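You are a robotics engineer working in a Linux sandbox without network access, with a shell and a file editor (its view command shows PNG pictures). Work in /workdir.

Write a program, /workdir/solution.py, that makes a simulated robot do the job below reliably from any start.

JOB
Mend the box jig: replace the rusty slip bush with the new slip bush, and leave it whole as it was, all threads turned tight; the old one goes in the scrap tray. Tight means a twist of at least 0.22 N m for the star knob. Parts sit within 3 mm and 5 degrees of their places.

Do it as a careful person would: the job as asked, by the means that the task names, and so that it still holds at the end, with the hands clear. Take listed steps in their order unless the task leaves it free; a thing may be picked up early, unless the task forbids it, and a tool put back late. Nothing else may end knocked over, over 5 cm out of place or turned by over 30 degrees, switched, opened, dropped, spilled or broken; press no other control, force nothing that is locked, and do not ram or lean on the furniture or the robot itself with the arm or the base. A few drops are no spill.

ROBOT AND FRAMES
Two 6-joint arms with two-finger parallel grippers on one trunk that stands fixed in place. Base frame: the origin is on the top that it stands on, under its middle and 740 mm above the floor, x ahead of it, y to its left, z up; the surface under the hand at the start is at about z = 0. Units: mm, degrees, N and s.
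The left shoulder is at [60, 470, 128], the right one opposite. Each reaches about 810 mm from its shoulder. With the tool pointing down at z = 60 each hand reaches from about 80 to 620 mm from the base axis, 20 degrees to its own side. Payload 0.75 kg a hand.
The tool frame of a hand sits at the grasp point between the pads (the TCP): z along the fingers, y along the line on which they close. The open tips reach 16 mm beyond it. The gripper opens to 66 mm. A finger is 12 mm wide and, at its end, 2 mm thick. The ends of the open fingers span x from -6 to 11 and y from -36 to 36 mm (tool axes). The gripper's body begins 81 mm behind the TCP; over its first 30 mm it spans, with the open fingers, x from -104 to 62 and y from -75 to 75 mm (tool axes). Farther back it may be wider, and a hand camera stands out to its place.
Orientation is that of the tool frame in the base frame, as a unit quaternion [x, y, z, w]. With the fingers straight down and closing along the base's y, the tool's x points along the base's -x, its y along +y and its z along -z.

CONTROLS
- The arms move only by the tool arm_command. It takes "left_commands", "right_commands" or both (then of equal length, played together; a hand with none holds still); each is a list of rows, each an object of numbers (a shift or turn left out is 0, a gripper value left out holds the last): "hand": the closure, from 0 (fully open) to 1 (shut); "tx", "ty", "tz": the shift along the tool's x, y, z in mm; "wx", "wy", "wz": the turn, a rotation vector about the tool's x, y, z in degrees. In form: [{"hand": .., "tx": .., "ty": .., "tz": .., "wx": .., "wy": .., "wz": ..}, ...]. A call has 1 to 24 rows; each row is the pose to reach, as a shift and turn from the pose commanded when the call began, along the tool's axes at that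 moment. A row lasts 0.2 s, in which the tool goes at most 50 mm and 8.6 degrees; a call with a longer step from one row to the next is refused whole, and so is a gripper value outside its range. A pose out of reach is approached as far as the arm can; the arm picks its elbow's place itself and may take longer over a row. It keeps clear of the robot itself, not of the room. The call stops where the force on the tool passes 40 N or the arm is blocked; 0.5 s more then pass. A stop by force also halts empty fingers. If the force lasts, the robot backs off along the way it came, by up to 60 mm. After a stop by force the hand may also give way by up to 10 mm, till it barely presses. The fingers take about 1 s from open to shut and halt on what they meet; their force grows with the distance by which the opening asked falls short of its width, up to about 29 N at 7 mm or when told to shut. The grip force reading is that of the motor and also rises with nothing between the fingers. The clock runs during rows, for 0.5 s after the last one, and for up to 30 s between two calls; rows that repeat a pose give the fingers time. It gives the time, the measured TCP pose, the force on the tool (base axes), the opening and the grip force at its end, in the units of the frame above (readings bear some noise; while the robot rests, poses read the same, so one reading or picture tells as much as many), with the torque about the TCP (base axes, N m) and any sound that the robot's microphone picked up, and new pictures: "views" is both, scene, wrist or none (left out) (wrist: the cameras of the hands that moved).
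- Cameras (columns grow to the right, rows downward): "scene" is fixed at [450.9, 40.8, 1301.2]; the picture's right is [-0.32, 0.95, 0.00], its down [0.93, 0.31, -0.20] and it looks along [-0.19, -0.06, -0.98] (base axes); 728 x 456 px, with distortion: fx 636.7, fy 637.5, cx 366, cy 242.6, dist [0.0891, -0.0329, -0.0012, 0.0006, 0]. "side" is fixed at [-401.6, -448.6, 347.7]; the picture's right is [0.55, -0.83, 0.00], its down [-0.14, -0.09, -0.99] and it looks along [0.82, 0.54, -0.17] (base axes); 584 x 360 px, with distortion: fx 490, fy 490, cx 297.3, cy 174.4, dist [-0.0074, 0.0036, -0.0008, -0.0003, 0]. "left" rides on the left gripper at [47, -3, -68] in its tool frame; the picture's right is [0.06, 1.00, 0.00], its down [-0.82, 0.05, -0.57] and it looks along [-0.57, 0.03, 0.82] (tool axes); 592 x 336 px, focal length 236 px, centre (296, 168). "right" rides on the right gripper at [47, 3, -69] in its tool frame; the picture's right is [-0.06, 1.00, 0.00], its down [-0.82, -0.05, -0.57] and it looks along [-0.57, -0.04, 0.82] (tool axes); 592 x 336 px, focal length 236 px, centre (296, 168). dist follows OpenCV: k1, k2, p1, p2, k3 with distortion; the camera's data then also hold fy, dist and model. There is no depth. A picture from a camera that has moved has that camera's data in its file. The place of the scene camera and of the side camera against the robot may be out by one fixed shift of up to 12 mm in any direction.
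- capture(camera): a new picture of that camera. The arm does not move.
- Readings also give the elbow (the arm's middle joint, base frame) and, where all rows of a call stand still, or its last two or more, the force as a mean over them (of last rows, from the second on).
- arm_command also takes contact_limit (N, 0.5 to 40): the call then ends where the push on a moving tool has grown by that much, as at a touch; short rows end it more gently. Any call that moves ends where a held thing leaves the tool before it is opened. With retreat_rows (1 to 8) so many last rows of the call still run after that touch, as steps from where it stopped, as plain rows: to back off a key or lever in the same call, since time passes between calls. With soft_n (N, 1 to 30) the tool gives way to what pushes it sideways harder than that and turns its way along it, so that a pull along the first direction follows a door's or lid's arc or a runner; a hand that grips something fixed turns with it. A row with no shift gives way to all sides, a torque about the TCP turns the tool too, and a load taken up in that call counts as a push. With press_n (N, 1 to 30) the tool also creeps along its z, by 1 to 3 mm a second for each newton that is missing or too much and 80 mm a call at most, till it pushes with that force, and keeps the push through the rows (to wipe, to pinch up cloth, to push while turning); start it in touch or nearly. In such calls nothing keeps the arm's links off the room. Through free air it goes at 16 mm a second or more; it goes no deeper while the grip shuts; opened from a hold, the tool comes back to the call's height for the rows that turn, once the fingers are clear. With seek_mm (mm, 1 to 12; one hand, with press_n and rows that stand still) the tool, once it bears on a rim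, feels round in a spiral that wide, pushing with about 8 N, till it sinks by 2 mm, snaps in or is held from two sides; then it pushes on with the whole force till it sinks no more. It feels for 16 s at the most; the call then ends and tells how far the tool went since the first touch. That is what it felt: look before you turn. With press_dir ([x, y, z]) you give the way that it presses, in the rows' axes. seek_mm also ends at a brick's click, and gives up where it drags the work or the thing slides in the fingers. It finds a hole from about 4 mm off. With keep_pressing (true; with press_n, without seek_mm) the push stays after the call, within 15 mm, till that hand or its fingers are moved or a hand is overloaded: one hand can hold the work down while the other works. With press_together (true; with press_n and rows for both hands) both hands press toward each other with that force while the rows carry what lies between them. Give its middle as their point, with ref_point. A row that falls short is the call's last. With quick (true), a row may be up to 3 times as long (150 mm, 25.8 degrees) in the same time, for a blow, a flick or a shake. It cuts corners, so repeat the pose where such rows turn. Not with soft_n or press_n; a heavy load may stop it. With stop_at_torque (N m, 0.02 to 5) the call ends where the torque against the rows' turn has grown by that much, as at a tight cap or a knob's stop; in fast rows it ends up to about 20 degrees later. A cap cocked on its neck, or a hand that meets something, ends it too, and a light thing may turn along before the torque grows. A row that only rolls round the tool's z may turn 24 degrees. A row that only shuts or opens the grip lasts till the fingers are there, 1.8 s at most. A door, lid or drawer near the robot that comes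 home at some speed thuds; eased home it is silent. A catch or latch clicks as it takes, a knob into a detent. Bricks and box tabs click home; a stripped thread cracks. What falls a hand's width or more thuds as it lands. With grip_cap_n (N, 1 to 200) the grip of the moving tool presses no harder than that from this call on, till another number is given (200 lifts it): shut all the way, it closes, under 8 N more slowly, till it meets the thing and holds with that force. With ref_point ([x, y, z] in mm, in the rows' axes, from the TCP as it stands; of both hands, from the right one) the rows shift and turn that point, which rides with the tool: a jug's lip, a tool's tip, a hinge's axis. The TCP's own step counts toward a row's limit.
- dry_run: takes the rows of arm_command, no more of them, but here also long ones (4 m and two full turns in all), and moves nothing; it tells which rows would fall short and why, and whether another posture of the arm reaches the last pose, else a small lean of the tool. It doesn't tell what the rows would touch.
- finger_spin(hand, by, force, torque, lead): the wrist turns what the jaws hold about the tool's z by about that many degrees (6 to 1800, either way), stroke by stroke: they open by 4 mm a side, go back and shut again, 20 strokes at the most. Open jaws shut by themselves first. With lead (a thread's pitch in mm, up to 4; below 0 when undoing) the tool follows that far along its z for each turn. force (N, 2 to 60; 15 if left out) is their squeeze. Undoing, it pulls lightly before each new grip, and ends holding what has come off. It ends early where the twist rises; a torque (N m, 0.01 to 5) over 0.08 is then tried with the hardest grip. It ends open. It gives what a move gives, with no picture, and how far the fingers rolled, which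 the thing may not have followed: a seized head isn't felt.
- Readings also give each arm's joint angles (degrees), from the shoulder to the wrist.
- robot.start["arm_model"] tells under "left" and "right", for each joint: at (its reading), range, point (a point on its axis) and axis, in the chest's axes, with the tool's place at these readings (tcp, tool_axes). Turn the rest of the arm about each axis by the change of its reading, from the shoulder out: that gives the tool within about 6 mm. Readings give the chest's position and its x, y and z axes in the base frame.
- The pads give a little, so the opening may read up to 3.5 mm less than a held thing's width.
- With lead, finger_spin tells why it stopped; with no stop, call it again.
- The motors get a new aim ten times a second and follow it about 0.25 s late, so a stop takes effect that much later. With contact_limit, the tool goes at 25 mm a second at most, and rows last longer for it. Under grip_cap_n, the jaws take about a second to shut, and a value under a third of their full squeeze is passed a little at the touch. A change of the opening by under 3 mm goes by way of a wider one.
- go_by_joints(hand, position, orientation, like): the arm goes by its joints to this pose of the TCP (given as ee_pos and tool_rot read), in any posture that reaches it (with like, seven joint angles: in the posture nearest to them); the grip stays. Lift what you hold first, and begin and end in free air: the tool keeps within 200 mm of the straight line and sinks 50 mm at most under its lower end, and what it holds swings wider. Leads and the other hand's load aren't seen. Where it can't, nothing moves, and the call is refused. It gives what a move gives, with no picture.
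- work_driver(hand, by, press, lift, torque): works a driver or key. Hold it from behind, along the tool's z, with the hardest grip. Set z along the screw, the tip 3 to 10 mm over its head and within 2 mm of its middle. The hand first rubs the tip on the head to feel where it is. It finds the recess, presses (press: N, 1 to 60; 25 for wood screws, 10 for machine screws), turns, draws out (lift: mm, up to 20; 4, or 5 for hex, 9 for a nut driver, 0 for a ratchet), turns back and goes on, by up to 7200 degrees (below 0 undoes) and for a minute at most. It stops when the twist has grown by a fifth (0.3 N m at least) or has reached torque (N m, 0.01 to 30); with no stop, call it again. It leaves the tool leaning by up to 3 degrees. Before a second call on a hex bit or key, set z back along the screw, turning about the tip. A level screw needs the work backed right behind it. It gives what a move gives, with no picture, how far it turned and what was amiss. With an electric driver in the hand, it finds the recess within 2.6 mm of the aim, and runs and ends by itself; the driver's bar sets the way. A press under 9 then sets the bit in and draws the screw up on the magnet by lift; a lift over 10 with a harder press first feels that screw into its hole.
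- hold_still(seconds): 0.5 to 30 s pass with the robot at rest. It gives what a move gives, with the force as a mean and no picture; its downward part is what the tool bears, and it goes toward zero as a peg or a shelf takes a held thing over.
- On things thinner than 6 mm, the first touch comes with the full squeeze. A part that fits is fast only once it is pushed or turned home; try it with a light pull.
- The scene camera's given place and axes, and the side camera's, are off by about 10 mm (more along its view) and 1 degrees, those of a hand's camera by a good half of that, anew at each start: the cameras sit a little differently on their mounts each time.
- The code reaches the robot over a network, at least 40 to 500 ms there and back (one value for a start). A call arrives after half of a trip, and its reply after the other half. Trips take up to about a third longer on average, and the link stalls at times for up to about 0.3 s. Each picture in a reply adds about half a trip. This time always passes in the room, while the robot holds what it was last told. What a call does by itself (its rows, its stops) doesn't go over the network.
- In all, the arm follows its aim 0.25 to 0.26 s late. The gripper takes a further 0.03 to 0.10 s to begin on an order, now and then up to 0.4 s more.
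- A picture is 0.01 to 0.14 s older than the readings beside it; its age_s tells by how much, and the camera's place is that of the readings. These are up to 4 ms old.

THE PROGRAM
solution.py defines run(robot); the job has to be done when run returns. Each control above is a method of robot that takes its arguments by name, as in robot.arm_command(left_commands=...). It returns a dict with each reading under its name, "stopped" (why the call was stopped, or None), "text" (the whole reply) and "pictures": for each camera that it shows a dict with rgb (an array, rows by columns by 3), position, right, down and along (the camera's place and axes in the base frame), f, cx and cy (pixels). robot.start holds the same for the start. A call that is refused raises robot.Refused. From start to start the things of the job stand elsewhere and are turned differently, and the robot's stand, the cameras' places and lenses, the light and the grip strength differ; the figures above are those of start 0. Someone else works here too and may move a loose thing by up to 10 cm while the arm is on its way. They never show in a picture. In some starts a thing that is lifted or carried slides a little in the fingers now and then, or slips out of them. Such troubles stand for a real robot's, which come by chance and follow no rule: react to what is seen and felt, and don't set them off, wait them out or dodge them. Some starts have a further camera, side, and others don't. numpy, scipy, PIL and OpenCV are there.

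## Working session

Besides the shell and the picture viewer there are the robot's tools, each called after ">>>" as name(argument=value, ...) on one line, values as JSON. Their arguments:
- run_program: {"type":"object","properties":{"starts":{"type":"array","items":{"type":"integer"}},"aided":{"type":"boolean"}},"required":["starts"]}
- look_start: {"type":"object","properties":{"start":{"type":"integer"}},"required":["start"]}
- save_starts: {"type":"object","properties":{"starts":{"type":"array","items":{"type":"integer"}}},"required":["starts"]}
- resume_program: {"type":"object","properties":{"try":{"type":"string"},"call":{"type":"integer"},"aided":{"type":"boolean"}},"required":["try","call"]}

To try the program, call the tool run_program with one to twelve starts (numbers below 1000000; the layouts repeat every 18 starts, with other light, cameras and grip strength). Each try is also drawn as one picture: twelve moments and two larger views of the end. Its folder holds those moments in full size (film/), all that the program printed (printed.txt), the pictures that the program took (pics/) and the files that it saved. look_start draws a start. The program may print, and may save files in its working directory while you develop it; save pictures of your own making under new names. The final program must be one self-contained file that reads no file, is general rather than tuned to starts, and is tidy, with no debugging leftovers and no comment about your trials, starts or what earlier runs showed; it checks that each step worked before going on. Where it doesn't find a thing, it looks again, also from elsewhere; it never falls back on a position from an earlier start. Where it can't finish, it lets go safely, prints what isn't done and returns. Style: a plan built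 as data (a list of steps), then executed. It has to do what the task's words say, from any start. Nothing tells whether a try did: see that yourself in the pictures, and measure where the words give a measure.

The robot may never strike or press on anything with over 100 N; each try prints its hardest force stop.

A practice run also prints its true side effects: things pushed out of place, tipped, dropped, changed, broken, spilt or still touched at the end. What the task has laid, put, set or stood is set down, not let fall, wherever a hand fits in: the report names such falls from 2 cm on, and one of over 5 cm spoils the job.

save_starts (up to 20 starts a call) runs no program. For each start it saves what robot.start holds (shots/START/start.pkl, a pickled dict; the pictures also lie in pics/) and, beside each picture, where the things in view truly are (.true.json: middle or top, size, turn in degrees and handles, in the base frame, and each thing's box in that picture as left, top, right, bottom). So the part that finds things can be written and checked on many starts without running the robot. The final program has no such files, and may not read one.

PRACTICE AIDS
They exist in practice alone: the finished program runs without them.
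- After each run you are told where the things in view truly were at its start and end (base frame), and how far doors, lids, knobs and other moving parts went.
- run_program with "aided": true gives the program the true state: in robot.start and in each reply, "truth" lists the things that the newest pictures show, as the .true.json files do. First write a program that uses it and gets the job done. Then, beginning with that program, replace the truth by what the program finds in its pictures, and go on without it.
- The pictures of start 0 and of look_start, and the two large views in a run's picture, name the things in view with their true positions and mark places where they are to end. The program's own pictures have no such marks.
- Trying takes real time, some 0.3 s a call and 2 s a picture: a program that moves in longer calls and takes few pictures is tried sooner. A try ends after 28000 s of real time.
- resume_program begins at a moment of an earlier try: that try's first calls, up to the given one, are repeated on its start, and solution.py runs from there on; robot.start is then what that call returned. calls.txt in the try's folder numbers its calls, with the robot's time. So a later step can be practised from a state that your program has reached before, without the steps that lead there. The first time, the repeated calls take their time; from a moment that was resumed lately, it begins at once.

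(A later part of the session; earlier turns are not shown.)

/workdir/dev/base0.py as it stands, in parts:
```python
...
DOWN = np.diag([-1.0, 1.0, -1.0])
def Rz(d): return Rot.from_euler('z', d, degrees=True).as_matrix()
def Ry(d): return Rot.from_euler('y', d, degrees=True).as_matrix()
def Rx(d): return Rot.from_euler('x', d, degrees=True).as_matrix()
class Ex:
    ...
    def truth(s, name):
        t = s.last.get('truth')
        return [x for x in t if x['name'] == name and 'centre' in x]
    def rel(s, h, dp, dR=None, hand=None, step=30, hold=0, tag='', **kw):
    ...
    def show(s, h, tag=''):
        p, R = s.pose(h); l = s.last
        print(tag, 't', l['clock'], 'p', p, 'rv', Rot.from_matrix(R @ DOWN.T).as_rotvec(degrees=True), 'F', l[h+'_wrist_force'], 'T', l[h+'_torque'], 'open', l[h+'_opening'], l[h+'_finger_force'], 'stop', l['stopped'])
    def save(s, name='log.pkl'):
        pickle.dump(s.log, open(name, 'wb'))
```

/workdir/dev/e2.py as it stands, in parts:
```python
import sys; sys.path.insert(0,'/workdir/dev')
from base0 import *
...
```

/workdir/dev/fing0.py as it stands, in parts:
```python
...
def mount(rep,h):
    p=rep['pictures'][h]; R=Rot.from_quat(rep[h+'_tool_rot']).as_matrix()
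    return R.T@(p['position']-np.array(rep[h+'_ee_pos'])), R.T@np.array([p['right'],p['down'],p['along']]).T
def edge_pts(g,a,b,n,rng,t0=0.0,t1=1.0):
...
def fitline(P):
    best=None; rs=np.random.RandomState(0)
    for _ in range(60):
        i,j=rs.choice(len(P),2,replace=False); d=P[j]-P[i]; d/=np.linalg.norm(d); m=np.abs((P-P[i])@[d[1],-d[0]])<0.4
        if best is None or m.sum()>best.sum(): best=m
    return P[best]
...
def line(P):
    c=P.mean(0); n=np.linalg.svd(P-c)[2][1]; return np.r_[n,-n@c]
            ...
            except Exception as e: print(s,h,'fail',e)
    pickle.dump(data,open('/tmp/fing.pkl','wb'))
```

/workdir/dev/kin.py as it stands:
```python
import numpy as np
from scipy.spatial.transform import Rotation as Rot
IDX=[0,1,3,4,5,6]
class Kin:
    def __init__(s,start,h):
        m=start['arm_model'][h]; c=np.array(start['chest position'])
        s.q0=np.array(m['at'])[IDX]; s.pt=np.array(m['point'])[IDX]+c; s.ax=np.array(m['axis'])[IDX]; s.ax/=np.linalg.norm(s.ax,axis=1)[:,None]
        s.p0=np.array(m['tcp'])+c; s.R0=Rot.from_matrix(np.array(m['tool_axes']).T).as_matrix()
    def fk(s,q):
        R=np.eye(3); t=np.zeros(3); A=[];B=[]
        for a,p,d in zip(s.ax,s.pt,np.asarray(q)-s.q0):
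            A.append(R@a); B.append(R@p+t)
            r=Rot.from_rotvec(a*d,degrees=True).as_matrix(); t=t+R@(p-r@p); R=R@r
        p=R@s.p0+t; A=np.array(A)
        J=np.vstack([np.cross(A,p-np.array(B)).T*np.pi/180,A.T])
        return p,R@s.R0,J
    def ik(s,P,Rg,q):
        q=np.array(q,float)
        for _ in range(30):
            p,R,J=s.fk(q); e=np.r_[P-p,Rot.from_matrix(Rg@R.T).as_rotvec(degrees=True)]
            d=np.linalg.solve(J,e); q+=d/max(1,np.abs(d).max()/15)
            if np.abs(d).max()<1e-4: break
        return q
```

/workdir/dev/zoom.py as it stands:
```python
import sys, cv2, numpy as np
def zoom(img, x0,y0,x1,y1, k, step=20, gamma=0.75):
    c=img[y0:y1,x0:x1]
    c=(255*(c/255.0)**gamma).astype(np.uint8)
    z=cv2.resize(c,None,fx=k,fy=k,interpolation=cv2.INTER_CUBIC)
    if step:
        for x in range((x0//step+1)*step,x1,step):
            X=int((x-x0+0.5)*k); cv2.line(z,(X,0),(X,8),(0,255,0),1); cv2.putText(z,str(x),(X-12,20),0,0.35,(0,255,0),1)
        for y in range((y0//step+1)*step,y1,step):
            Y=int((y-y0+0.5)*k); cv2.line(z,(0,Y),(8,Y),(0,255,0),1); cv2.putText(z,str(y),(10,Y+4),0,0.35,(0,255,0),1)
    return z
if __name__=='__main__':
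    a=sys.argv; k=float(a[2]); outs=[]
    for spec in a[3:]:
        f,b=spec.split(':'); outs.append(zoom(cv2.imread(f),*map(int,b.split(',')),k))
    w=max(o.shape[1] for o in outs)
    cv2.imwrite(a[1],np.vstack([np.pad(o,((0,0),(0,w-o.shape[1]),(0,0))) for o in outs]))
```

```bash
cd /workdir; cat > dev/fing1.py <<'EOF'
import sys; sys.path.insert(0,'/workdir/dev')
from fing0 import *
from scipy.optimize import least_squares
data=pickle.load(open('/tmp/fing.pkl','rb'))
obs=[]; keys=[]
for s,h,c,R,F,k in data:
    ln=np.array([[len(e) for e in f] for f in F])
    if (ln[:,0]>35).all() and (ln[:,2]>35).all() and (ln[:,1]>7).all():
        keys.append((s,h)); obs.append((len(keys)-1,c,R,33.,F))
log=pickle.load(open('runs/003_start0/log.pkl','rb'))
keys.append((0,'right'))
def proj(P,c,R):
    q=(P-c)@R; return q[...,:2]/q[...,2:]*236.5+[296,168]
# rough per-picture corner guesses for the closing series
A0=np.array([[215.8,118.2],[222.2,141.2],[402.5,105.8],[395.5,132.2]])
for tag,rep in log:
    if rep['pictures'] and 'right' in rep['pictures'] and rep['clock']>22 and rep['right_opening']>5:
        w=rep['right_opening']/2; a=(33-w)/66
        k=np.array([A0[0]+(A0[2]-A0[0])*a,A0[1]+(A0[3]-A0[1])*a,A0[2]-(A0[2]-A0[0])*a,A0[3]-(A0[3]-A0[1])*a])
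        g=cv2.GaussianBlur(rep['pictures']['right']['rgb'].astype(np.float32).max(2),(0,0),0.6)
        m=(cv2.morphologyEx((g<100).astype(np.uint8),cv2.MORPH_OPEN,np.ones((3,3),np.uint8)))
        F=[]
        for sgn,A,B in((-1,k[0],k[1]),(1,k[2],k[3])):
            y=int(B[1]+70); xs=np.nonzero(m[y])[0]; mid=310+ (y-130)*0.06
            x=xs[xs<mid].max() if sgn<0 else xs[xs>mid].min()
            X=int(A[0]+sgn*70); col=np.nonzero(m[int(A[1])+8:,X])[0][0]+int(A[1])+8
            F.append([fitline(edge_pts(g,(X,col),A,-sgn,6,0,.9)),fitline(edge_pts(g,A,B,-sgn,4,.15,.85)),fitline(edge_pts(g,B,(x,y),-sgn,5,.1,1))])
        print(w,[len(e) for f in F for e in f])
        obs.append((len(keys)-1,*mount(rep,'right'),w,F))
print(len(keys),len(obs))
def lines(g,s,w):
    A=np.array([g[0],s*(w+g[1]),g[2]]); B=np.array([g[3],s*(w+g[4]),g[5]])
    D=A+np.array([g[6],s*g[7],-25]); C=B+np.array([g[8],s*g[9],-25])
    return (D,A),(A,B),(B,C)
def res(x):
    g=x[:10]; d=x[10:].reshape(-1,6); r=[]
    for i,c,R,w,F in obs:
        c2=c+d[i,:3]; R2=Rot.from_rotvec(d[i,3:],degrees=True).as_matrix()@R
        for s,f in zip((-1,1),F):
            for (a,b),P in zip(lines(g,s,w),f):
                u,v=proj(np.array([a,b]),c2,R2); t=(v-u)/np.linalg.norm(v-u); l=line(P)
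                Q=P[[0,-1]]; Q=Q-(Q@l[:2]+l[2])[:,None]*l[:2]
                r+=list((Q-u)@[t[1],-t[0]]/0.25)
    return np.r_[r,(d/[3,3,3,.5,.5,.5]).ravel(),(g-g0)*.02]
g0=np.array([6,0,10,-4,0,10,3,5,-3,0.])
s=least_squares(res,np.r_[g0,np.zeros(6*len(keys))],loss='soft_l1',max_nfev=30)
print(s.x[:10]); d=s.x[10:].reshape(-1,6); print(d.mean(0),d.std(0),np.abs(d).max(0),d[-1]); r=s.fun[:len(obs)*12]*.25; print(np.sqrt((r**2).reshape(-1,12).mean(0)))
for h in('left','right'): print(h,d[[k[1]==h for k in keys]].mean(0))
print(np.sqrt(np.diag(np.linalg.inv(s.jac.T@s.jac)))[[0,1,2,3,4,5,6,7,8,9,10,11,12,13,14,15]])
print(np.linalg.norm(d[:,:3],axis=1))
EOF
time python3 dev/fing1.py
```

```text
23.0 [45, 12, 12, 43, 13, 45]
13.0 [46, 12, 5, 43, 12, 43]
6.4 [46, 12, 3, 44, 12, 41]
33.0 [45, 12, 23, 38, 13, 48]
50 53
[10.18 -1.11 13.2   0.83 -1.62 12.01  5.67  8.92 -1.61 -1.37]
[-0.18 -0.52 -0.1   0.31 -0.25  0.12] [3.37 1.71 3.41 0.88 1.11 0.59] [8.25 7.36 6.04 2.87 4.04 1.5 ] [-4.83 -7.36  0.05 -0.54 -0.03 -0.34]
[ 1.77  0.95  2.73  2.72  8.54 12.86  0.98  0.81  2.15  1.99  1.4   2.43]
left [-0.25  0.2  -0.17  0.39 -0.38 -0.01]
right [-0.09 -1.44 -0.01  0.2  -0.09  0.29]
[0.77 0.39 1.17 0.78 0.31 1.   0.28 0.9  0.57 0.29 0.64 0.3  0.66 0.14 0.2  0.13]
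[1.   4.91 3.69 1.79 3.64 0.89 3.8  2.08 3.49 4.33 4.34 6.12 3.66 8.38 4.73 5.75 2.63 3.97 2.11 5.1  2.88 6.41 5.39 4.31 4.99 7.04 4.36 5.47 6.16 8.47 8.26
 4.21 6.35 5.89 6.2  3.66 5.48 5.55 5.02 3.21 4.34 5.94 5.56 6.01 3.78 5.74 3.44 4.58 6.17 8.8 ]
real	2m8.406s
user	2m9.999s
sys	0m0.255s
```

```bash
cd /workdir; python3 - <<'EOF'
import re
s=open('dev/fing1.py').read()
s=s[:s.index('def res(x):')]+'''
Q=np.zeros((len(obs),2,3,2,2))
for o,(i,c,R,w,F) in enumerate(obs):
    for a,f in enumerate(F):
        for b,P in enumerate(f):
            l=line(P); q=P[[0,-1]]; Q[o,a,b]=q-(q@l[:2]+l[2])[:,None]*l[:2]
I=np.array([o[0] for o in obs]); C0=np.array([o[1] for o in obs]); R0=np.array([o[2] for o in obs]); W=np.array([o[3] for o in obs])
wt=np.ones((len(obs),2,3,1))
def raw(x):
    g=x[:10]; d=x[10:].reshape(-1,6)[I]
    L=np.array([lines(g,s,0) for s in(-1,1)])[None]+W[:,None,None,None,None]*np.array([[0,-1,0],[0,1,0]])[None,:,None,None,:]
    R=Rot.from_rotvec(d[:,3:],degrees=True).as_matrix()@R0
    q=np.einsum('oabck,okj->oabcj',L-(C0+d[:,:3])[:,None,None,None],R); u=q[...,:2]/q[...,2:]*236.5+[296,168]
    t=u[...,1,:]-u[...,0,:]; t/=np.linalg.norm(t,axis=-1,keepdims=True); e=Q-u[...,:1,:]
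    return e[...,0]*t[...,1:]-e[...,1]*t[...,:1]
def res(x): return np.r_[(raw(x)*wt/.25).ravel(),(x[10:].reshape(-1,6)/[3,3,3,.5,.5,.5]).ravel(),(x[:10]-g0)*.02]
g0=np.array([6,0,10,-4,0,10,3,5,-3,0.]); x=np.r_[g0,np.zeros(6*len(keys))]
for th in (8,3,1.5,1,1):
    s=least_squares(res,x,method='lm'); x=s.x; wt=(np.abs(raw(x)).max(-1,keepdims=True)<th)*1.; print(th,wt.mean(0).ravel())
    if th==8: wt*=np.abs(raw(x)).max(-1,keepdims=True)<8
print(s.x[:10]); d=s.x[10:].reshape(-1,6); print(d.mean(0),d.std(0),np.abs(d).max(0),d[-1]); print(np.sqrt(((raw(x)*wt)**2).mean(0)).ravel())
for h in('left','right'): print(h,d[[k[1]==h for k in keys]].mean(0))
print(np.sqrt(np.diag(np.linalg.inv(s.jac.T@s.jac)))[:16]); print(raw(x)[-4:].reshape(4,-1))
'''
s=s.replace("obs.append((len(keys)-1,*mount(rep,'right'),w,F))","F=[[f[0],f[1],f[2]] for f in F]; obs.append((len(keys)-1,*mount(rep,'right'),w,F))")
open('dev/fing1.py','w').write(s)
EOF
time python3 dev/fing1.py; python3 dev/zoom.py /tmp/z.png 3 runs/003_start0/pics/026_right.png:140,90,480,336 runs/003_start0/pics/029_right.png:140,90,480,250
```

```text
23.0 [45, 12, 12, 43, 13, 45]
13.0 [46, 12, 5, 43, 12, 43]
6.4 [46, 12, 3, 44, 12, 41]
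33.0 [45, 12, 23, 38, 13, 48]
50 53
8 [1.   0.92 0.94 0.94 0.94 0.96]
3 [0.94 0.92 0.92 0.94 0.94 0.96]
1.5 [0.94 0.92 0.92 1.   1.   1.  ]
1 [0.94 0.92 0.92 1.   1.   1.  ]
1 [0.94 0.92 0.92 1.   1.   1.  ]
[10.66 -1.07 13.59  1.07 -1.39 12.86  4.94 11.1  -8.95  2.44]
[-0.   -1.35 -0.   -0.07  0.   -0.16] [4.54 2.94 5.01 0.36 0.27 0.39] [11.82  9.   13.57  1.08  0.67  1.15] [-5.21 -6.79  1.2  -0.34  0.29 -0.42]
[0.05 0.13 0.11 0.08 0.09 0.08 0.08 0.13 0.13 0.11 0.12 0.15]
left [-0.1  -1.06 -0.21 -0.18 -0.09 -0.34]
right [ 0.12 -1.71  0.26  0.07  0.12  0.08]
[0.52 0.25 0.76 0.56 0.24 0.74 0.1  0.3  0.23 0.12 0.45 0.4  0.45 0.19 0.16 0.15]
[[-0.02  0.21 -6.42 -6.31 58.62 75.13  0.24  0.17 -0.14 -0.01 -0.46 -0.53]
 [ 0.96  1.01 -6.45 -6.55 36.67 43.22  0.15  0.13 -0.36  0.13 -0.31  0.03]
 [ 2.67  2.1  -6.65 -6.82 17.82 21.61 -0.21 -0.14 -0.36  0.29  0.17  0.81]
 [-1.48 -0.8  -5.99 -5.75 26.87 59.88 -0.31 -0.17  0.37  0.41 -0.07 -0.01]]
real	0m5.341s
user	0m5.215s
sys	0m0.229s
```

View /tmp/z.png

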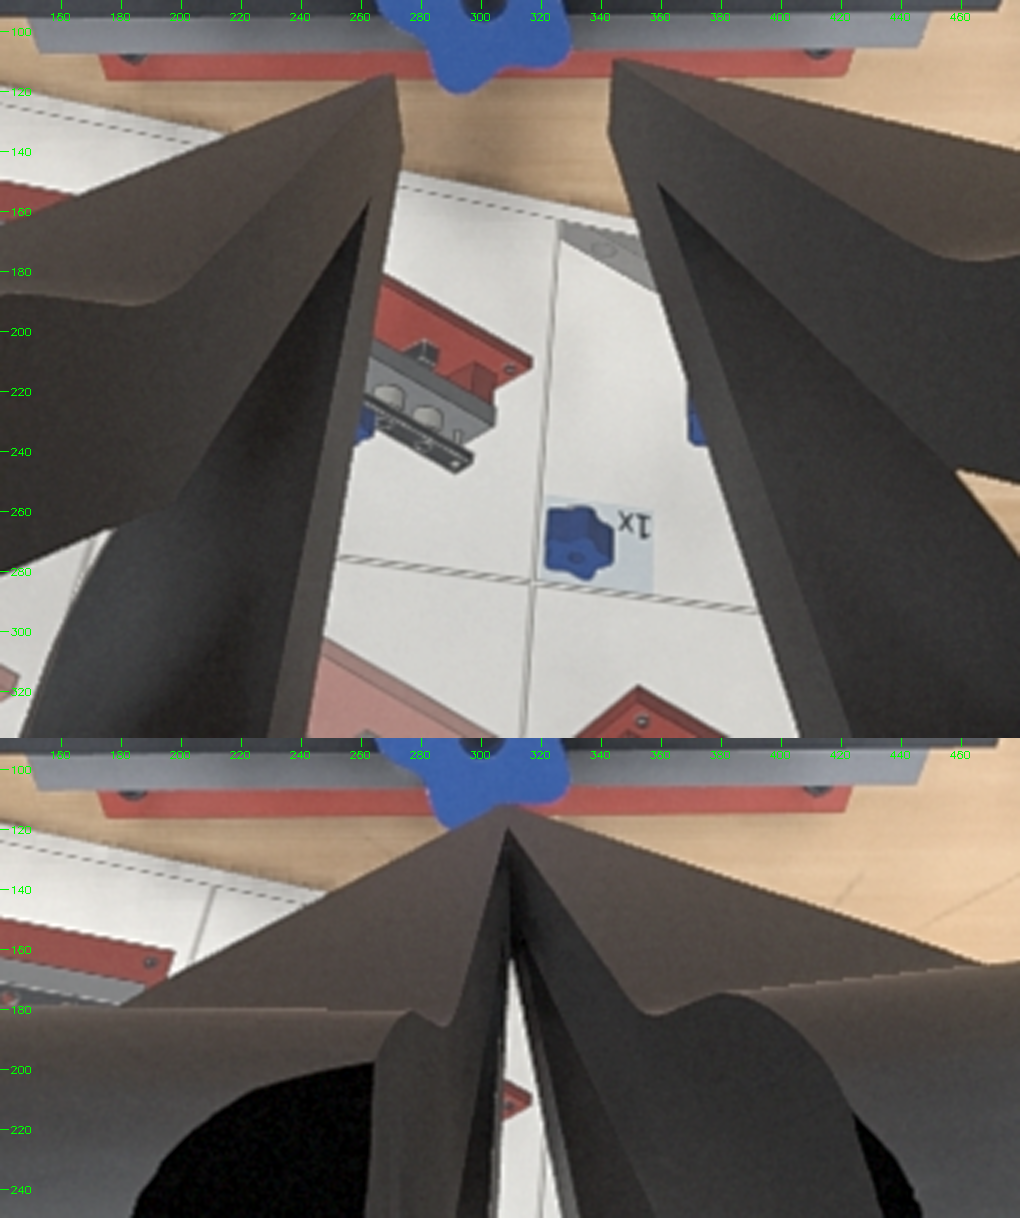

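```bash
cd /workdir; cat > dev/p1_geom.py <<'EOF'
"""Mend the box jig: change its rusty slip bush for the new one."""
from collections import namedtuple

import cv2
import numpy as np
from scipy import ndimage
from scipy.spatial.transform import Rotation

# ---------------------------------------------------------------- geometry
# Poses are 4 x 4 matrices; lengths are in mm and angles in degrees.

X, Y, Z = np.eye(3)


def pose(position=(0, 0, 0), rotation=np.eye(3)):
    out = np.eye(4)
    out[:3, :3], out[:3, 3] = rotation, position
    return out


def shift(x=0.0, y=0.0, z=0.0):
    return pose((x, y, z))


def turn(axis, angle=1.0):
    vector = np.asarray(axis, float) * angle
    return pose(rotation=Rotation.from_rotvec(vector, degrees=True).as_matrix())


def twists(steps):
    """Poses from rows of a shift and a rotation vector."""
    steps = np.atleast_2d(np.array(steps, float))
    out = np.tile(np.eye(4), (len(steps), 1, 1))
    out[:, :3, :3] = Rotation.from_rotvec(steps[:, 3:], degrees=True).as_matrix()
    out[:, :3, 3] = steps[:, :3]
    return out


def twist(step):
    return twists(step)[0]


def untwist(frame):
    return np.r_[frame[:3, 3], Rotation.from_matrix(frame[:3, :3]).as_rotvec(degrees=True)]


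def inverse(frame):
    return pose(-frame[:3, :3].T @ frame[:3, 3], frame[:3, :3].T)


def carry(frame, points):
    """Points taken through one pose, or through each of a stack of poses."""
    if frame.ndim == 2:
        return np.asarray(points, float) @ frame[:3, :3].T + frame[:3, 3]
    return points @ frame[:, :3, :3].transpose(0, 2, 1) + frame[:, None, :3, 3]


def norm(vector):
    return np.linalg.norm(vector, axis=-1)


def unit(vector):
    return vector / np.maximum(norm(vector), 1e-9)[..., None]


def angle_between(a, b):
    return np.degrees(np.arccos(np.clip(unit(a) @ unit(b), -1, 1)))


def yaw_of(frame):
    return np.degrees(np.arctan2(frame[1, 0], frame[0, 0]))


def wrapped(angle, period=360.0):
    return (angle + period / 2) % period - period / 2


def gap(goal, frame):
    """Shift and turn, in the outer axes, that take a pose to the goal."""
    rotation = Rotation.from_matrix(goal[:3, :3] @ frame[:3, :3].T)
    return np.r_[goal[:3, 3] - frame[:3, 3], rotation.as_rotvec(degrees=True)]


def moved(frame, step):
    """The pose shifted, and turned about its own origin, in the outer axes."""
    return pose(frame[:3, 3] + step[:3], turn(step[3:])[:3, :3] @ frame[:3, :3])


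def grid(*axes):
    return np.stack(np.meshgrid(*axes, indexing="ij"), -1).reshape(-1, len(axes))


def span(limit, step):
    count = int(round(limit / step))
    return np.arange(-count, count + 1) * float(step)
EOF
cat > dev/p2_vision.py <<'EOF'


# ---------------------------------------------------------------- shapes

WOOD, RED, GREY = (205, 170, 130), (165, 70, 65), (130, 135, 150)
BLACK, BLUE, RUST, YELLOW = (50, 50, 55), (40, 75, 160), (130, 65, 35), (200, 175, 40)
METAL = (np.nan,) * 3   # mirrors its surroundings, so its edges may run either way

Edges = namedtuple("Edges", "points tangents tones")
Fit = namedtuple("Fit", "pose support count")


def circle(radius, x=0.0, y=0.0, corners=36):
    angles = np.arange(corners) * 2 * np.pi / corners
    return np.c_[x + radius * np.cos(angles), y + radius * np.sin(angles)]


def rectangle(half_x, half_y, x=0.0, y=0.0):
    return np.array([(1, -1), (1, 1), (-1, 1), (-1, -1)]) * (half_x, half_y) + (x, y)


def raised(outline, z):
    return np.c_[outline, np.full(len(outline), float(z))]


def along_outline(outline, spacing=3.0):
    """Points along a closed outline, with the direction and the number of their side."""
    sides = np.roll(outline, -1, 0) - outline
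    counts = np.maximum(1, np.round(norm(sides) / spacing)).astype(int)
    index = np.repeat(np.arange(len(outline)), counts)
    share = np.concatenate([(np.arange(n) + 0.5) / n for n in counts])
    return outline[index] + sides[index] * share[:, None], unit(sides)[index], index


class Prism:
    """An anticlockwise outline drawn out along z, with round holes in its end faces."""

    def __init__(self, outline, low, high, colour, holes=(), traced=True, creases=True):
        self.outline, self.low, self.high = np.asarray(outline, float), low, high
        self.colour, self.traced, self.creases = colour, traced, creases
        self.rim, self.rim_way, self.rim_side = along_outline(self.outline)
        self.holes = [along_outline(circle(*hole, corners=24)[::-1]) for hole in holes]
        sides = np.roll(self.outline, -1, 0) - self.outline
        self.normals = np.c_[sides[:, 1], -sides[:, 0]]

    def remoteness(self, eye):
        return (abs(np.clip(eye[2], self.low, self.high) - eye[2]),
                norm(self.outline.mean(0) - eye[:2]))

    def edges(self, eye):
        """The edges that face the eye, as (points, tangents, kind), the solid on their left."""
        facing = ((eye[:2] - self.outline) * self.normals).sum(1) > 0
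        seen = facing[self.rim_side]
        found = []
        for z, face_seen, way in ((self.high, eye[2] > self.high, 1), (self.low, eye[2] < self.low, -1)):
            rim, tangents = raised(self.rim, z), way * raised(self.rim_way, 0)
            if not face_seen:
                found.append((rim[seen], -tangents[seen], "outline"))
                continue
            found.append((rim[~seen], tangents[~seen], "outline"))
            if self.creases:
                found.append((rim[seen], tangents[seen], "crease"))
            found += [(raised(p, z), way * raised(t, 0), "hole") for p, t, _ in self.holes]
        heights = np.arange(self.low + 1.5, self.high - 1, 2.0)
        for corner in np.flatnonzero(facing != np.roll(facing, 1)):
            points = np.c_[np.tile(self.outline[corner], (len(heights), 1)), heights]
            found.append((points, np.tile(-Z if facing[corner] else Z, (len(heights), 1)), "outline"))
        return found

    def paint(self, canvas, view, frame, value):
        ends = [view.project(carry(frame, raised(self.outline, z))) for z in (self.low, self.high)]
        if not np.isfinite(ends).all():
            return
        low, high = np.round(np.clip(ends, -9000, 9000) * 8).astype(np.int32)
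        sides = np.stack([low, np.roll(low, -1, 0), np.roll(high, -1, 0), high], 1)
        for polygon in (low, high, *sides):
            cv2.fillPoly(canvas, [polygon], value, shift=3)


# ---------------------------------------------------------------- pictures

class View:
    """A picture with its lens; fitted poses are in the camera's own frame."""

    def __init__(self, picture):
        self.rgb = picture["rgb"].astype(np.float32)
        self.smooth = cv2.GaussianBlur(self.rgb, (0, 0), 0.6)
        self.size = np.array(self.rgb.shape[1::-1])
        self.focal = np.array([picture["f"], picture.get("fy", picture["f"])])
        self.centre = np.array([picture["cx"], picture["cy"]], float)
        self.distortion = np.asarray(picture.get("dist", np.zeros(5)), float)
        axes = np.array([picture[name] for name in ("right", "down", "along")]).T
        self.camera = pose(picture["position"], Rotation.from_matrix(axes).as_matrix())
        self.hidden = np.zeros(self.rgb.shape[:2], np.uint8)

    def project(self, points):
        depth = np.where(points[..., 2:] > 5, points[..., 2:], np.nan)
        flat = points[..., :2] / depth
        if self.distortion.any():
            k1, k2, p1, p2, k3 = self.distortion
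            x, y = flat[..., 0], flat[..., 1]
            r2 = np.minimum(x * x + y * y, 1.0)
            radial = 1 + r2 * (k1 + r2 * (k2 + r2 * k3))
            flat = np.stack([x * radial + 2 * p1 * x * y + p2 * (r2 + 2 * x * x),
                             y * radial + 2 * p2 * x * y + p1 * (r2 + 2 * y * y)], -1)
        return flat * self.focal + self.centre

    def on_level(self, pixels, z):
        """Where the rays through some pixels meet a level plane of the room."""
        lens = np.array([[self.focal[0], 0, self.centre[0]], [0, self.focal[1], self.centre[1]], [0, 0, 1]])
        flat = cv2.undistortPoints(np.array(pixels, float).reshape(-1, 1, 2), lens, self.distortion)[:, 0]
        rays = raised(flat, 1) @ self.camera[:3, :3].T
        return self.camera[:3, 3] + rays * ((z - self.camera[2, 3]) / rays[:, 2:])

    def contains(self, pixels, margin=2):
        return ((pixels >= margin) & (pixels <= self.size - 1 - margin)).all(-1)

    def read(self, image, pixels):
        index = np.clip(np.round(np.nan_to_num(pixels)), 0, self.size - 1).astype(int)
        return image[index[..., 1], index[..., 0]]

    def sample(self, image, pixels):
        where = np.nan_to_num(pixels, nan=-9.0).astype(np.float32)
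        return cv2.remap(image, where, None, cv2.INTER_LINEAR, borderMode=cv2.BORDER_REPLICATE)

    def trace(self, frame, edges):
        """The pixels of edge points, and their normals out of the solid."""
        pixels = self.project(carry(frame, edges.points))
        way = unit(self.project(carry(frame, edges.points + 0.2 * edges.tangents)) - pixels)
        return pixels, np.stack([-way[..., 1], way[..., 0]], -1)

    def cover(self, shape, frame):
        """The pixels that a shape covers."""
        mask = np.zeros_like(self.hidden)
        for prism in shape:
            prism.paint(mask, self, frame, 1)
        return cv2.dilate(mask, np.ones((5, 5), np.uint8))

    def visible_edges(self, shape, frame, hidden):
        """A shape's edges in sight, each with the step in colour that it should show."""
        eye = inverse(frame)[:3, 3]
        order = sorted(shape, key=lambda prism: prism.remoteness(eye), reverse=True)
        labels = np.zeros_like(self.hidden)
        for number, prism in enumerate(order, 1):
            prism.paint(labels, self, frame, number)
        labels[hidden > 0] = len(order) + 1
        colours = np.array([WOOD] + [prism.colour for prism in order] + [METAL])
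        parts = [(np.zeros((0, 3)),) * 3]
        for number, prism in enumerate(order, 1):
            for points, tangents, kind in prism.edges(eye) if prism.traced else ():
                pixels, normals = self.trace(frame, Edges(points, tangents, None))
                inner, outer = (self.read(labels, pixels + way * normals) for way in (-1.5, 2.5))
                beyond = outer < number if kind == "outline" else outer == number
                keep = self.contains(pixels, 3) & (inner == number) & beyond
                tones = unit(colours[number] - colours[outer])
                if kind != "outline":
                    tones[:] = unit(np.ones(3)) if kind == "hole" and prism.colour != BLACK else 0
                parts.append((points[keep], tangents[keep], np.nan_to_num(tones[keep])))
        return Edges(*(np.concatenate(column) for column in zip(*parts)))

    def find_edges(self, pixels, normals, tones, reach):
        """How far along each normal the best edge lies, and how strong it is."""
        steps = span(reach + 2, 0.5)
        profile = self.sample(self.smooth, pixels[:, None] + steps[:, None] * normals[:, None])
        strength = contrast(profile[:, :-4] - profile[:, 4:], tones[:, None])
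        steps = steps[2:-2]
        middle = strength[:, 1:-1]
        peaks = (middle >= strength[:, :-2]) & (middle >= strength[:, 2:])
        merit = np.sqrt(middle) * peaks * np.exp(-0.5 * (steps[1:-1] / (0.8 * reach)) ** 2)
        best, rows = merit.argmax(1) + 1, np.arange(len(pixels))
        before, peak, after = (strength[rows, best + k] for k in (-1, 0, 1))
        fine = np.clip(0.5 * (after - before) / np.maximum(2 * peak - before - after, 1e-3), -1, 1)
        return steps[best] + 0.5 * fine, np.where(merit.max(1) > 0, peak, 0)

    def fit(self, edges_at, frame, doubt, reaches, pivot=None):
        """Pull a pose onto the picture's edges, within a doubt about the axes of the pivot."""
        pivot = frame if pivot is None else pivot
        rest, step, doubt = inverse(pivot) @ frame, np.zeros(6), np.array(doubt, float)
        for reach in reaches:
            frame = pivot @ twist(step) @ rest
            edges = edges_at(frame)
            if len(edges.points) < 12:
                return Fit(frame, 0.0, 0)
            pixels, normals = self.trace(frame, edges)
            offsets, strength = self.find_edges(pixels, normals, edges.tones, reach)
            targets = pixels + offsets[:, None] * normals
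            trust = np.clip((strength - 6) / 25, 0, 1)
            for _ in range(4):
                trials = pivot @ twists(step + np.r_[np.zeros((1, 6)), 0.01 * np.eye(6)]) @ rest
                misses = np.nan_to_num(((self.project(carry(trials, edges.points)) - targets) * normals).sum(-1))
                slopes = (misses[1:] - misses[0]) / 0.01
                weights = 2 * trust / (1 + (misses[0] / max(0.35 * reach, 0.6)) ** 2) ** 2
                step -= np.linalg.solve((slopes * weights) @ slopes.T + np.diag(doubt ** -2),
                                        (slopes * weights) @ misses[0] + step / doubt ** 2)
        agreed = (np.abs(misses[0]) < 1.0) & (strength > 10)
        return Fit(pivot @ twist(step) @ rest, agreed.mean(), int(agreed.sum()))

    def rank(self, edges, frames, blur):
        """How well each of many poses lays the same edges on the blurred picture."""
        blurred = cv2.GaussianBlur(self.rgb, (0, 0), blur)
        stride = max(1, len(edges.points) // 220)
        edges = Edges(*(column[::stride] for column in edges))
        scores = []
        for batch in np.array_split(frames, len(frames) // 500 + 1):
            pixels, normals = self.trace(batch, edges)
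            inner, outer = (self.sample(blurred, pixels + way * blur * normals) for way in (-1.2, 1.2))
            strength = contrast(inner - outer, edges.tones)
            clear = self.contains(pixels) & (self.read(self.hidden, pixels) == 0)
            scores.append(np.where(clear, strength / (strength + 30), 0.15).mean(1))
        return np.concatenate(scores)

    def locate(self, shape, frame, doubt, steps=None, pivot=None, hidden=None, blur=2.0, tries=4):
        """The pose of a shape, sought among steps about the pivot and then fitted."""
        hidden = self.hidden if hidden is None else hidden

        def edges_at(trial):
            return self.visible_edges(shape, trial, hidden)

        if steps is None:
            return self.fit(edges_at, frame, doubt, (6, 4, 2.5, 1.5, 1.5), pivot)
        pivot = frame if pivot is None else pivot
        pivots = pivot @ twists(steps)
        frames = pivots @ inverse(pivot) @ frame
        edges = self.visible_edges(shape, frame, np.zeros_like(hidden))
        if len(edges.points) < 12:
            return Fit(frame, 0.0, 0)
        scores = self.rank(edges, frames, blur)
        marks = self.project(carry(frames, edges.points[::len(edges.points) // 8]))
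        fits = []
        for _ in range(tries):
            best = scores.argmax()
            fits.append(self.fit(edges_at, frames[best], doubt, (2.5 * blur, 4, 2.5, 1.5, 1.5), pivots[best]))
            scores[np.nan_to_num(norm(marks - marks[best])).max(1) < 3 * blur] = 0
        return max(fits, key=lambda fit: fit.support * fit.count)


def contrast(steps, tones):
    """The size of steps in colour, as far as they go the way that is expected."""
    size = norm(steps)
    agreement = np.where(tones.any(-1), np.maximum((steps * tones).sum(-1), 0), 0.7 * size)
    return np.sqrt(size * agreement)
EOF
cat > dev/e3.py <<'EOF'
import sys; sys.path.insert(0,'/workdir/dev')
from base0 import *
def run(robot):
    e = Ex(robot); h='right'
    K = np.array(e.truth('star knob')[0]['centre']); K[2]=0
    e.rel('left', [-40, 200, 30])
    def go(d,R,pic=True):
        q=Rot.from_matrix(R@DOWN).as_quat()
        try: e.keep(robot.go_by_joints(hand=h,position=[float(x) for x in K+d],orientation=[float(x) for x in q]),'j'); e.show(h,str(K+d))
        except robot.Refused as x: print('refused',x); return
        if pic: e.rel(h,[0,0,0],views='wrist',tag='pic')
    I=np.eye(3)
    go([-60,-30,270],I,False); print(e.last['text'][:300])
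    for d,R in (([-30,0,230],I),([-20,0,170],I),([0,0,170],Rz(30)),([0,0,170],Rz(60)),([0,0,170],Rz(90)),([0,0,170],Rz(120)),([0,0,170],Rz(-40)),([-30,-40,170],Ry(15)),([0,-60,150],Rx(15)),([0,0,150],I)):
        go(d,R)
    go([-110,-60,170],I)
    for c in (0.25, 0.5, 0.7, 0.9):
        e.rel(h, [0,0,0], hand=c, views='wrist',tag='fing')
    e.save()
EOF
cp dev/e3.py solution.py
```

```text
(no output)
```

>>> run_program(starts=[0,5,7,10], aided=true)

```text
start 0: the program ran to its end; ended at 36 s after 28 calls; force stops 0; side effects: none; picture: runs/005_start0/film.png
truly, at the start (base frame, mm): slip bush middle [322.0, -48.0, 62.0], turned -90.0 degrees; slip bush middle [322.0, -88.0, 62.0], turned -90.0 degrees; new slip bush middle [251.0, -80.0, 18.0], turned -9.0 degrees; slip bush middle [322.0, -192.0, 62.0], turned -90.0 degrees; keeper bar middle [322.0, -120.0, 85.0], turned -90.0 degrees; star knob middle [322.0, -120.0, 102.0], turned -90.0 degrees; rusty slip bush middle [322.0, -152.0, 62.0], turned -90.0 degrees; scrap tray top [292.0, 150.0, 4.0], turned -90.0 degrees; leaflet middle [515.0, -175.0, 133.0], turned -104.0 degrees; scrap tray middle [292.0, 150.0, 18.0], turned -90.0 degrees
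truly, at the end (base frame, mm): slip bush middle [322.0, -48.0, 62.0], turned -90.0 degrees; slip bush middle [322.0, -88.0, 62.0], turned -90.0 degrees; new slip bush middle [251.0, -80.0, 18.0], turned -9.0 degrees; slip bush middle [322.0, -192.0, 62.0], turned -90.0 degrees; keeper bar middle [322.0, -120.0, 85.0], turned -90.0 degrees; star knob middle [322.0, -120.0, 102.0], turned -90.0 degrees; rusty slip bush middle [322.0, -152.0, 62.0], turned -90.0 degrees; scrap tray top [292.0, 150.0, 4.0], turned -90.0 degrees; leaflet middle [515.0, -175.0, 133.0], turned -104.0 degrees; scrap tray middle [292.0, 150.0, 18.0], turned -90.0 degrees; dust cap middle [242.0, 535.0, 9.0], turned 0.0 degrees; dust cap middle [304.0, 535.0, 9.0], turned 0.0 degrees; dust cap middle [366.0, 535.0, 9.0], turned 0.0 degrees
[ 262. -150.  270.] t 3.1 p [ 264.1 -150.1  265.2] rv [-0.34  0.34  0.11] F [-0.2, 0.6, 0.4] T [0.01, -0.06, 0.05] open 66.0 0.0 stop None
clock: 3.1
left_ee_pos: [241.9, 270.8, 330.8]
left_tool_rot: [0.0, 1.0, 0.003, -0.001]
left_wrist_force: [1.9, -1.7, 1.5]
left_torque: [-0.06, -0.06, -0.01]
left_opening: 66.0
left_finger_force: 0.1
left_joint angles: [47.7, -13.7, 0.0, 84.8, -0.1, 109.2, 47.6]
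left_elbow: [50.9, 480.0, 434.1]
right
[ 292. -120.  230.] t 4.2 p [ 289.2 -123.3  225.3] rv [-0.92  0.69  0.11] F [-2.7, -4.0, -1.8] T [-0.11, 0.03, -0.01] open 66.0 0.0 stop None
[ 302. -120.  170.] t 6.4 p [ 300.8 -120.   170.8] rv [0.   0.11 0.11] F [0.0, 0.0, 2.7] T [-0.09, 0.01, 0.02] open 66.0 0.0 stop None
[ 322. -120.  170.] t 8.8 p [ 319.2 -121.3  164.6] rv [-0.58  0.81 29.54] F [-3.9, -5.2, -1.8] T [0.08, -0.09, 0.02] open 66.0 0.1 stop None
[ 322. -120.  170.] t 11.2 p [ 320.  -121.1  164.1] rv [-0.48  0.96 59.74] F [-2.9, -4.7, -2.6] T [0.09, -0.05, -0.05] open 66.0 0.1 stop None
[ 322. -120.  170.] t 13.6 p [ 320.5 -121.1  164.4] rv [-0.25  1.02 89.67] F [-0.9, -1.3, -0.5] T [-0.03, 0.11, -0.04] open 66.0 0.1 stop None
[ 322. -120.  170.] t 16.0 p [ 320.6 -121.3  164.3] rv [  0.14   1.25 119.58] F [-0.1, -1.1, -0.1] T [-0.08, 0.08, -0.03] open 66.0 0.1 stop None
[ 322. -120.  170.] t 20.0 p [ 321.1 -120.9  164. ] rv [ -0.94   0.23 -39.77] F [1.6, -0.4, 0.8] T [-0.09, 0.06, 0.03] open 66.0 0.0 stop None
[ 292. -160.  170.] t 22.6 p [ 293.6 -157.4  154.4] rv [-1.61 16.1  -0.46] F [4.2, 4.0, 0.5] T [0.01, -0.11, -0.02] open 66.0 0.0 stop None
[ 322. -180.  150.] t 25.1 p [ 321.8 -179.4  136.3] rv [13.1   1.72  0.  ] F [3.5, 3.8, 1.1] T [-0.09, 0.06, 0.01] open 66.0 0.0 stop None
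[ 322. -120.  150.] t 27.5 p [ 321.  -123.3  143.9] rv [-0.46  0.8   0.23] F [-3.0, -3.8, -1.2] T [0.09, -0.02, 0.03] open 66.0 0.0 stop None
[ 212. -180.  170.] t 29.9 p [ 213.8 -178.7  160.5] rv [-1.83  1.03  0.  ] F [2.8, 4.2, 0.4] T [-0.1, 0.04, 0.05] open 66.0 0.1 stop None

start 5: the program ran to its end; ended at 40 s after 28 calls; force stops 0; side effects: none; picture: runs/005_start5/film.png
truly, at the start (base frame, mm): slip bush middle [272.0, 2.0, 62.0], turned -90.0 degrees; slip bush middle [272.0, -38.0, 62.0], turned -90.0 degrees; new slip bush middle [285.0, -215.0, 18.0], turned 98.0 degrees; slip bush middle [272.0, -142.0, 62.0], turned -90.0 degrees; keeper bar middle [272.0, -70.0, 85.0], turned -90.0 degrees; star knob middle [272.0, -70.0, 102.0], turned -90.0 degrees; rusty slip bush middle [272.0, -102.0, 62.0], turned -90.0 degrees; scrap tray top [242.0, 200.0, 4.0], turned -90.0 degrees; leaflet middle [526.0, -80.0, 133.0], turned -91.0 degrees; scrap tray middle [242.0, 200.0, 18.0], turned -90.0 degrees
truly, at the end (base frame, mm): slip bush middle [272.0, 2.0, 62.0], turned -90.0 degrees; slip bush middle [272.0, -38.0, 62.0], turned -90.0 degrees; new slip bush middle [285.0, -215.0, 18.0], turned 98.0 degrees; slip bush middle [272.0, -142.0, 62.0], turned -90.0 degrees; keeper bar middle [272.0, -70.0, 85.0], turned -90.0 degrees; star knob middle [272.0, -70.0, 102.0], turned -90.0 degrees; rusty slip bush middle [272.0, -102.0, 62.0], turned -90.0 degrees; scrap tray top [242.0, 200.0, 4.0], turned -90.0 degrees; scrap tray middle [242.0, 200.0, 18.0], turned -90.0 degrees; leaflet middle [526.0, -80.0, 133.0], turned -91.0 degrees; dust cap middle [316.0, 585.0, 9.0], turned 0.0 degrees; dust cap middle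 [378.0, 585.0, 9.0], turned 0.0 degrees; dust cap middle [192.0, 585.0, 9.0], turned 0.0 degrees
[ 212. -100.  270.] t 3.5 p [ 213.2 -102.2  264.8] rv [-0.46  0.11  0.  ] F [-1.3, -5.1, -3.5] T [0.08, -0.05, 0.0] open 65.9 0.1 stop None
clock: 3.5
left_ee_pos: [306.2, 277.5, 290.1]
left_tool_rot: [0.001, 1.0, 0.004, -0.009]
left_wrist_force: [3.5, -1.8, 2.8]
left_torque: [0.07, 0.03, 0.05]
left_opening: 65.9
left_finger_force: 0.1
left_joint angles: [37.9, -7.1, 0.0, 86.1, 0.2, 102.1, 37.8]
left_elbow: [77.1, 456.1, 432.8]
right_ee
[242. -70. 230.] t 4.7 p [239.2 -73.4 225.1] rv [-1.15  0.34  0.  ] F [-2.0, -4.6, -3.1] T [-0.08, 0.08, -0.03] open 65.9 0.1 stop None
[252. -70. 170.] t 7.2 p [250.5 -69.7 169.3] rv [-0.23  0.    0.  ] F [0.3, 1.0, 2.0] T [-0.06, -0.01, -0.03] open 65.9 0.1 stop None
[272. -70. 170.] t 9.8 p [269.4 -71.7 163.8] rv [-0.81  0.58 29.91] F [-2.2, -4.7, -0.6] T [0.13, -0.02, 0.02] open 65.9 0.1 stop None
[272. -70. 170.] t 12.4 p [270.3 -71.7 164. ] rv [-0.6   0.72 59.9 ] F [-0.9, -2.0, 0.0] T [-0.04, 0.03, -0.03] open 65.9 0.1 stop None
[272. -70. 170.] t 15.1 p [270.5 -71.6 164. ] rv [-0.25  0.89 89.84] F [-0.7, -1.6, -0.1] T [-0.05, 0.02, -0.01] open 65.9 0.0 stop None
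[272. -70. 170.] t 17.7 p [270.6 -71.6 164. ] rv [ -0.14   1.11 119.74] F [-0.6, -1.9, -0.7] T [-0.03, 0.02, -0.02] open 65.9 0.1 stop None
[272. -70. 170.] t 22.0 p [271.3 -71.3 163.8] rv [ -0.94   0.   -39.77] F [-1.7, -1.3, -0.3] T [-0.07, 0.01, 0.03] open 65.9 0.0 stop None
[ 242. -110.  170.] t 24.8 p [ 243.4 -107.4  153.9] rv [-1.84 15.51 -0.57] F [2.4, 4.9, 0.1] T [0.09, -0.11, -0.05] open 65.9 0.1 stop None
[ 272. -130.  150.] t 27.6 p [ 271.1 -128.9  136.1] rv [13.21  1.49 -0.34] F [2.7, 4.0, 0.1] T [-0.03, 0.11, 0.02] open 65.9 0.0 stop None
[272. -70. 150.] t 30.4 p [271.5 -73.3 144.4] rv [-0.46  0.69 -0.11] F [-1.9, -4.5, -1.0] T [0.09, -0.02, 0.03] open 65.9 0.0 stop None
[ 162. -130.  170.] t 33.0 p [ 163.7 -128.5  159.2] rv [-1.95  0.8  -0.11] F [1.7, 4.8, 0.7] T [-0.1, 0.03, -0.01] open 65.9 0.1 stop None

start 7: the program ran to its end; ended at 30 s after 28 calls; force stops 0; side effects: none; picture: runs/005_start7/film.png
truly, at the start (base frame, mm): slip bush middle [222.0, 2.0, 62.0], turned -90.0 degrees; slip bush middle [222.0, -38.0, 62.0], turned -90.0 degrees; new slip bush middle [153.0, -177.0, 18.0], turned -126.0 degrees; slip bush middle [222.0, -142.0, 62.0], turned -90.0 degrees; keeper bar middle [222.0, -70.0, 85.0], turned -90.0 degrees; star knob middle [222.0, -70.0, 102.0], turned -90.0 degrees; rusty slip bush middle [222.0, -102.0, 62.0], turned -90.0 degrees; scrap tray top [192.0, 200.0, 4.0], turned -90.0 degrees; leaflet middle [440.0, -29.0, 133.0], turned -106.0 degrees; scrap tray middle [192.0, 200.0, 18.0], turned -90.0 degrees
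truly, at the end (base frame, mm): slip bush middle [222.0, 2.0, 62.0], turned -90.0 degrees; slip bush middle [222.0, -38.0, 62.0], turned -90.0 degrees; new slip bush middle [153.0, -177.0, 18.0], turned -126.0 degrees; slip bush middle [222.0, -142.0, 62.0], turned -90.0 degrees; keeper bar middle [222.0, -70.0, 85.0], turned -90.0 degrees; star knob middle [222.0, -70.0, 102.0], turned -90.0 degrees; rusty slip bush middle [222.0, -102.0, 62.0], turned -90.0 degrees; scrap tray top [192.0, 200.0, 4.0], turned -90.0 degrees; scrap tray middle [192.0, 200.0, 18.0], turned -90.0 degrees; leaflet middle [440.0, -29.0, 133.0], turned -106.0 degrees; dust cap middle [204.0, 585.0, 9.0], turned 0.0 degrees; dust cap middle [328.0, 585.0, 9.0], turned 0.0 degrees; dust cap middle [142.0, 585.0, 9.0], turned 0.0 degrees
[ 162. -100.  270.] t 3.2 p [ 162.7 -102.9  266.3] rv [-0.69  0.23  0.  ] F [-1.0, -3.7, -1.9] T [-0.1, 0.04, 0.0] open 66.0 0.0 stop None
clock: 3.2
left_ee_pos: [241.0, 278.0, 315.3]
left_tool_rot: [0.001, 1.0, 0.004, -0.003]
left_wrist_force: [1.4, -2.1, 2.1]
left_torque: [-0.07, -0.1, 0.03]
left_opening: 66.0
left_finger_force: 0.1
left_joint angles: [46.6, -15.5, 0.0, 89.6, 0.1, 106.4, 46.5]
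left_elbow: [44.1, 487.2, 433.2]
right_
[192. -70. 230.] t 4.1 p [189.7 -72.9 225.6] rv [-1.03  0.46  0.  ] F [-0.5, -4.0, -1.2] T [-0.13, 0.04, -0.03] open 66.0 0.1 stop None
[202. -70. 170.] t 5.9 p [201.1 -70.4 169.5] rv [-0.46  0.11  0.  ] F [0.7, 0.2, 2.2] T [-0.11, 0.03, -0.04] open 66.0 0.0 stop None
[222. -70. 170.] t 7.9 p [220.4 -71.9 164.9] rv [-0.7   0.46 29.8 ] F [-1.8, -4.9, -1.6] T [0.1, -0.03, 0.0] open 66.0 0.1 stop None
[222. -70. 170.] t 9.8 p [220.6 -71.5 165.2] rv [-0.48  0.6  59.59] F [-0.8, -3.3, -1.8] T [0.12, -0.06, 0.03] open 66.0 0.1 stop None
[222. -70. 170.] t 11.7 p [220.7 -71.2 165.4] rv [-0.25  0.76 89.67] F [-1.7, -4.2, -1.5] T [0.06, -0.08, 0.02] open 66.0 0.1 stop None
[222. -70. 170.] t 13.7 p [221.4 -71.5 165.6] rv [  0.     0.83 119.84] F [-0.8, -1.8, 0.5] T [0.07, -0.04, -0.03] open 66.0 0.0 stop None
[222. -70. 170.] t 17.2 p [221.4 -71.  165.4] rv [ -0.7    0.12 -39.41] F [-1.4, -2.5, -1.2] T [-0.01, -0.02, 0.03] open 66.0 0.0 stop None
[ 192. -110.  170.] t 19.4 p [ 193.5 -107.5  155. ] rv [-1.84 15.63 -0.69] F [1.6, 4.0, -0.4] T [0.09, -0.06, -0.01] open 66.0 0.0 stop None
[ 222. -130.  150.] t 21.5 p [ 220.5 -129.1  137.6] rv [12.97  1.26 -0.11] F [1.3, 4.1, 0.6] T [-0.06, 0.06, -0.02] open 66.0 0.1 stop None
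[222. -70. 150.] t 23.5 p [221.5 -73.1 145. ] rv [-0.46  0.23  0.  ] F [-2.0, -4.0, -1.5] T [0.03, -0.01, -0.03] open 66.0 0.0 stop None
[ 112. -130.  170.] t 25.4 p [ 113.  -128.6  158.9] rv [-1.83  0.23  0.  ] F [0.4, 4.5, 0.7] T [-0.13, -0.01, 0.02] open 66.0 0.1 stop None

start 10: the program ran to its end; ended at 33 s after 28 calls; force stops 0; side effects: none; picture: runs/005_start10/film.png
truly, at the start (base frame, mm): slip bush middle [322.0, 52.0, 62.0], turned -90.0 degrees; slip bush middle [322.0, 12.0, 62.0], turned -90.0 degrees; new slip bush middle [156.0, -207.0, 18.0], turned 101.0 degrees; slip bush middle [322.0, -92.0, 62.0], turned -90.0 degrees; keeper bar middle [322.0, -20.0, 85.0], turned -90.0 degrees; star knob middle [322.0, -20.0, 102.0], turned -90.0 degrees; rusty slip bush middle [322.0, -52.0, 62.0], turned -90.0 degrees; scrap tray top [292.0, 250.0, 4.0], turned -90.0 degrees; scrap tray middle [292.0, 250.0, 18.0], turned -90.0 degrees; leaflet middle [570.0, -104.0, 133.0], turned -97.0 degrees
truly, at the end (base frame, mm): slip bush middle [322.0, 52.0, 62.0], turned -90.0 degrees; slip bush middle [322.0, 12.0, 62.0], turned -90.0 degrees; new slip bush middle [156.0, -207.0, 18.0], turned 101.0 degrees; slip bush middle [322.0, -92.0, 62.0], turned -90.0 degrees; keeper bar middle [322.0, -20.0, 85.0], turned -90.0 degrees; star knob middle [322.0, -20.0, 102.0], turned -90.0 degrees; rusty slip bush middle [322.0, -52.0, 62.0], turned -90.0 degrees; scrap tray top [292.0, 250.0, 4.0], turned -90.0 degrees; scrap tray middle [292.0, 250.0, 18.0], turned -90.0 degrees; leaflet middle [570.0, -104.0, 133.0], turned -97.0 degrees; dust cap middle [304.0, 635.0, 9.0], turned 0.0 degrees; dust cap middle [242.0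, 635.0, 9.0], turned 0.0 degrees; dust cap middle [366.0, 635.0, 9.0], turned 0.0 degrees
[262. -50. 270.] t 3.1 p [263.7 -51.4 263.7] rv [-0.46  0.23  0.11] F [-3.8, -5.4, -4.3] T [0.09, -0.06, 0.01] open 66.1 0.0 stop None
clock: 3.1
left_ee_pos: [279.2, 357.5, 291.9]
left_tool_rot: [0.0, 1.0, 0.003, -0.008]
left_wrist_force: [2.8, -0.9, 2.6]
left_torque: [-0.01, -0.08, 0.01]
left_opening: 66.1
left_finger_force: 0.0
left_joint angles: [27.0, -19.5, 0.0, 97.8, 0.2, 102.7, 27.0]
left_elbow: [21.1, 490.0, 431.0]
right_e
[292. -20. 230.] t 4.0 p [289.8 -21.8 224.2] rv [-1.03  0.46  0.  ] F [-4.4, -6.5, -3.1] T [-0.08, 0.04, -0.02] open 66.1 0.0 stop None
[302. -20. 170.] t 6.0 p [301.6 -18.6 149. ] rv [-2.06  1.15  0.  ] F [2.9, 6.8, 1.1] T [-0.05, 0.02, -0.04] open 66.1 0.1 stop None
[322. -20. 170.] t 8.2 p [319.9 -20.8 162.8] rv [-0.7   0.58 29.66] F [-4.4, -6.9, -3.0] T [0.13, -0.01, 0.0] open 66.1 0.1 stop None
[322. -20. 170.] t 10.3 p [320.5 -20.7 162.9] rv [-0.72  0.84 59.59] F [-2.1, -2.8, 0.0] T [0.03, 0.02, -0.04] open 66.1 0.1 stop None
[322. -20. 170.] t 12.4 p [321.5 -20.  162.5] rv [-0.25  1.02 89.67] F [-3.1, -4.1, -1.1] T [0.06, -0.03, -0.01] open 66.1 0.2 stop None
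[322. -20. 170.] t 14.4 p [321.5 -20.5 162.4] rv [ -0.28   1.25 119.58] F [-0.3, -1.7, 0.9] T [-0.02, 0.0, -0.01] open 66.1 0.1 stop None
[322. -20. 170.] t 18.2 p [321.3 -20.1 162. ] rv [ -1.05   0.12 -39.62] F [0.1, -0.5, 1.3] T [-0.07, 0.07, 0.04] open 66.1 0.0 stop None
[292. -60. 170.] t 20.4 p [293.5 -57.7 147.6] rv [-2.18 16.21 -0.34] F [3.9, 7.1, -0.2] T [0.08, -0.07, -0.01] open 66.1 0.0 stop None
[322. -80. 150.] t 22.8 p [320.7 -78.5 130.3] rv [12.74  1.72 -0.34] F [3.1, 5.3, 0.8] T [-0.03, 0.06, -0.02] open 66.1 0.1 stop None
[322. -20. 150.] t 25.1 p [321.4 -22.1 142.8] rv [-0.46  0.57  0.23] F [-4.0, -6.8, -1.0] T [0.1, -0.04, 0.02] open 66.1 0.1 stop None
[212. -80. 170.] t 27.4 p [213.4 -78.9 153.5] rv [-1.95  1.03  0.11] F [2.2, 5.3, 1.2] T [-0.06, 0.05, 0.02] open 66.1 0.0 stop None
```

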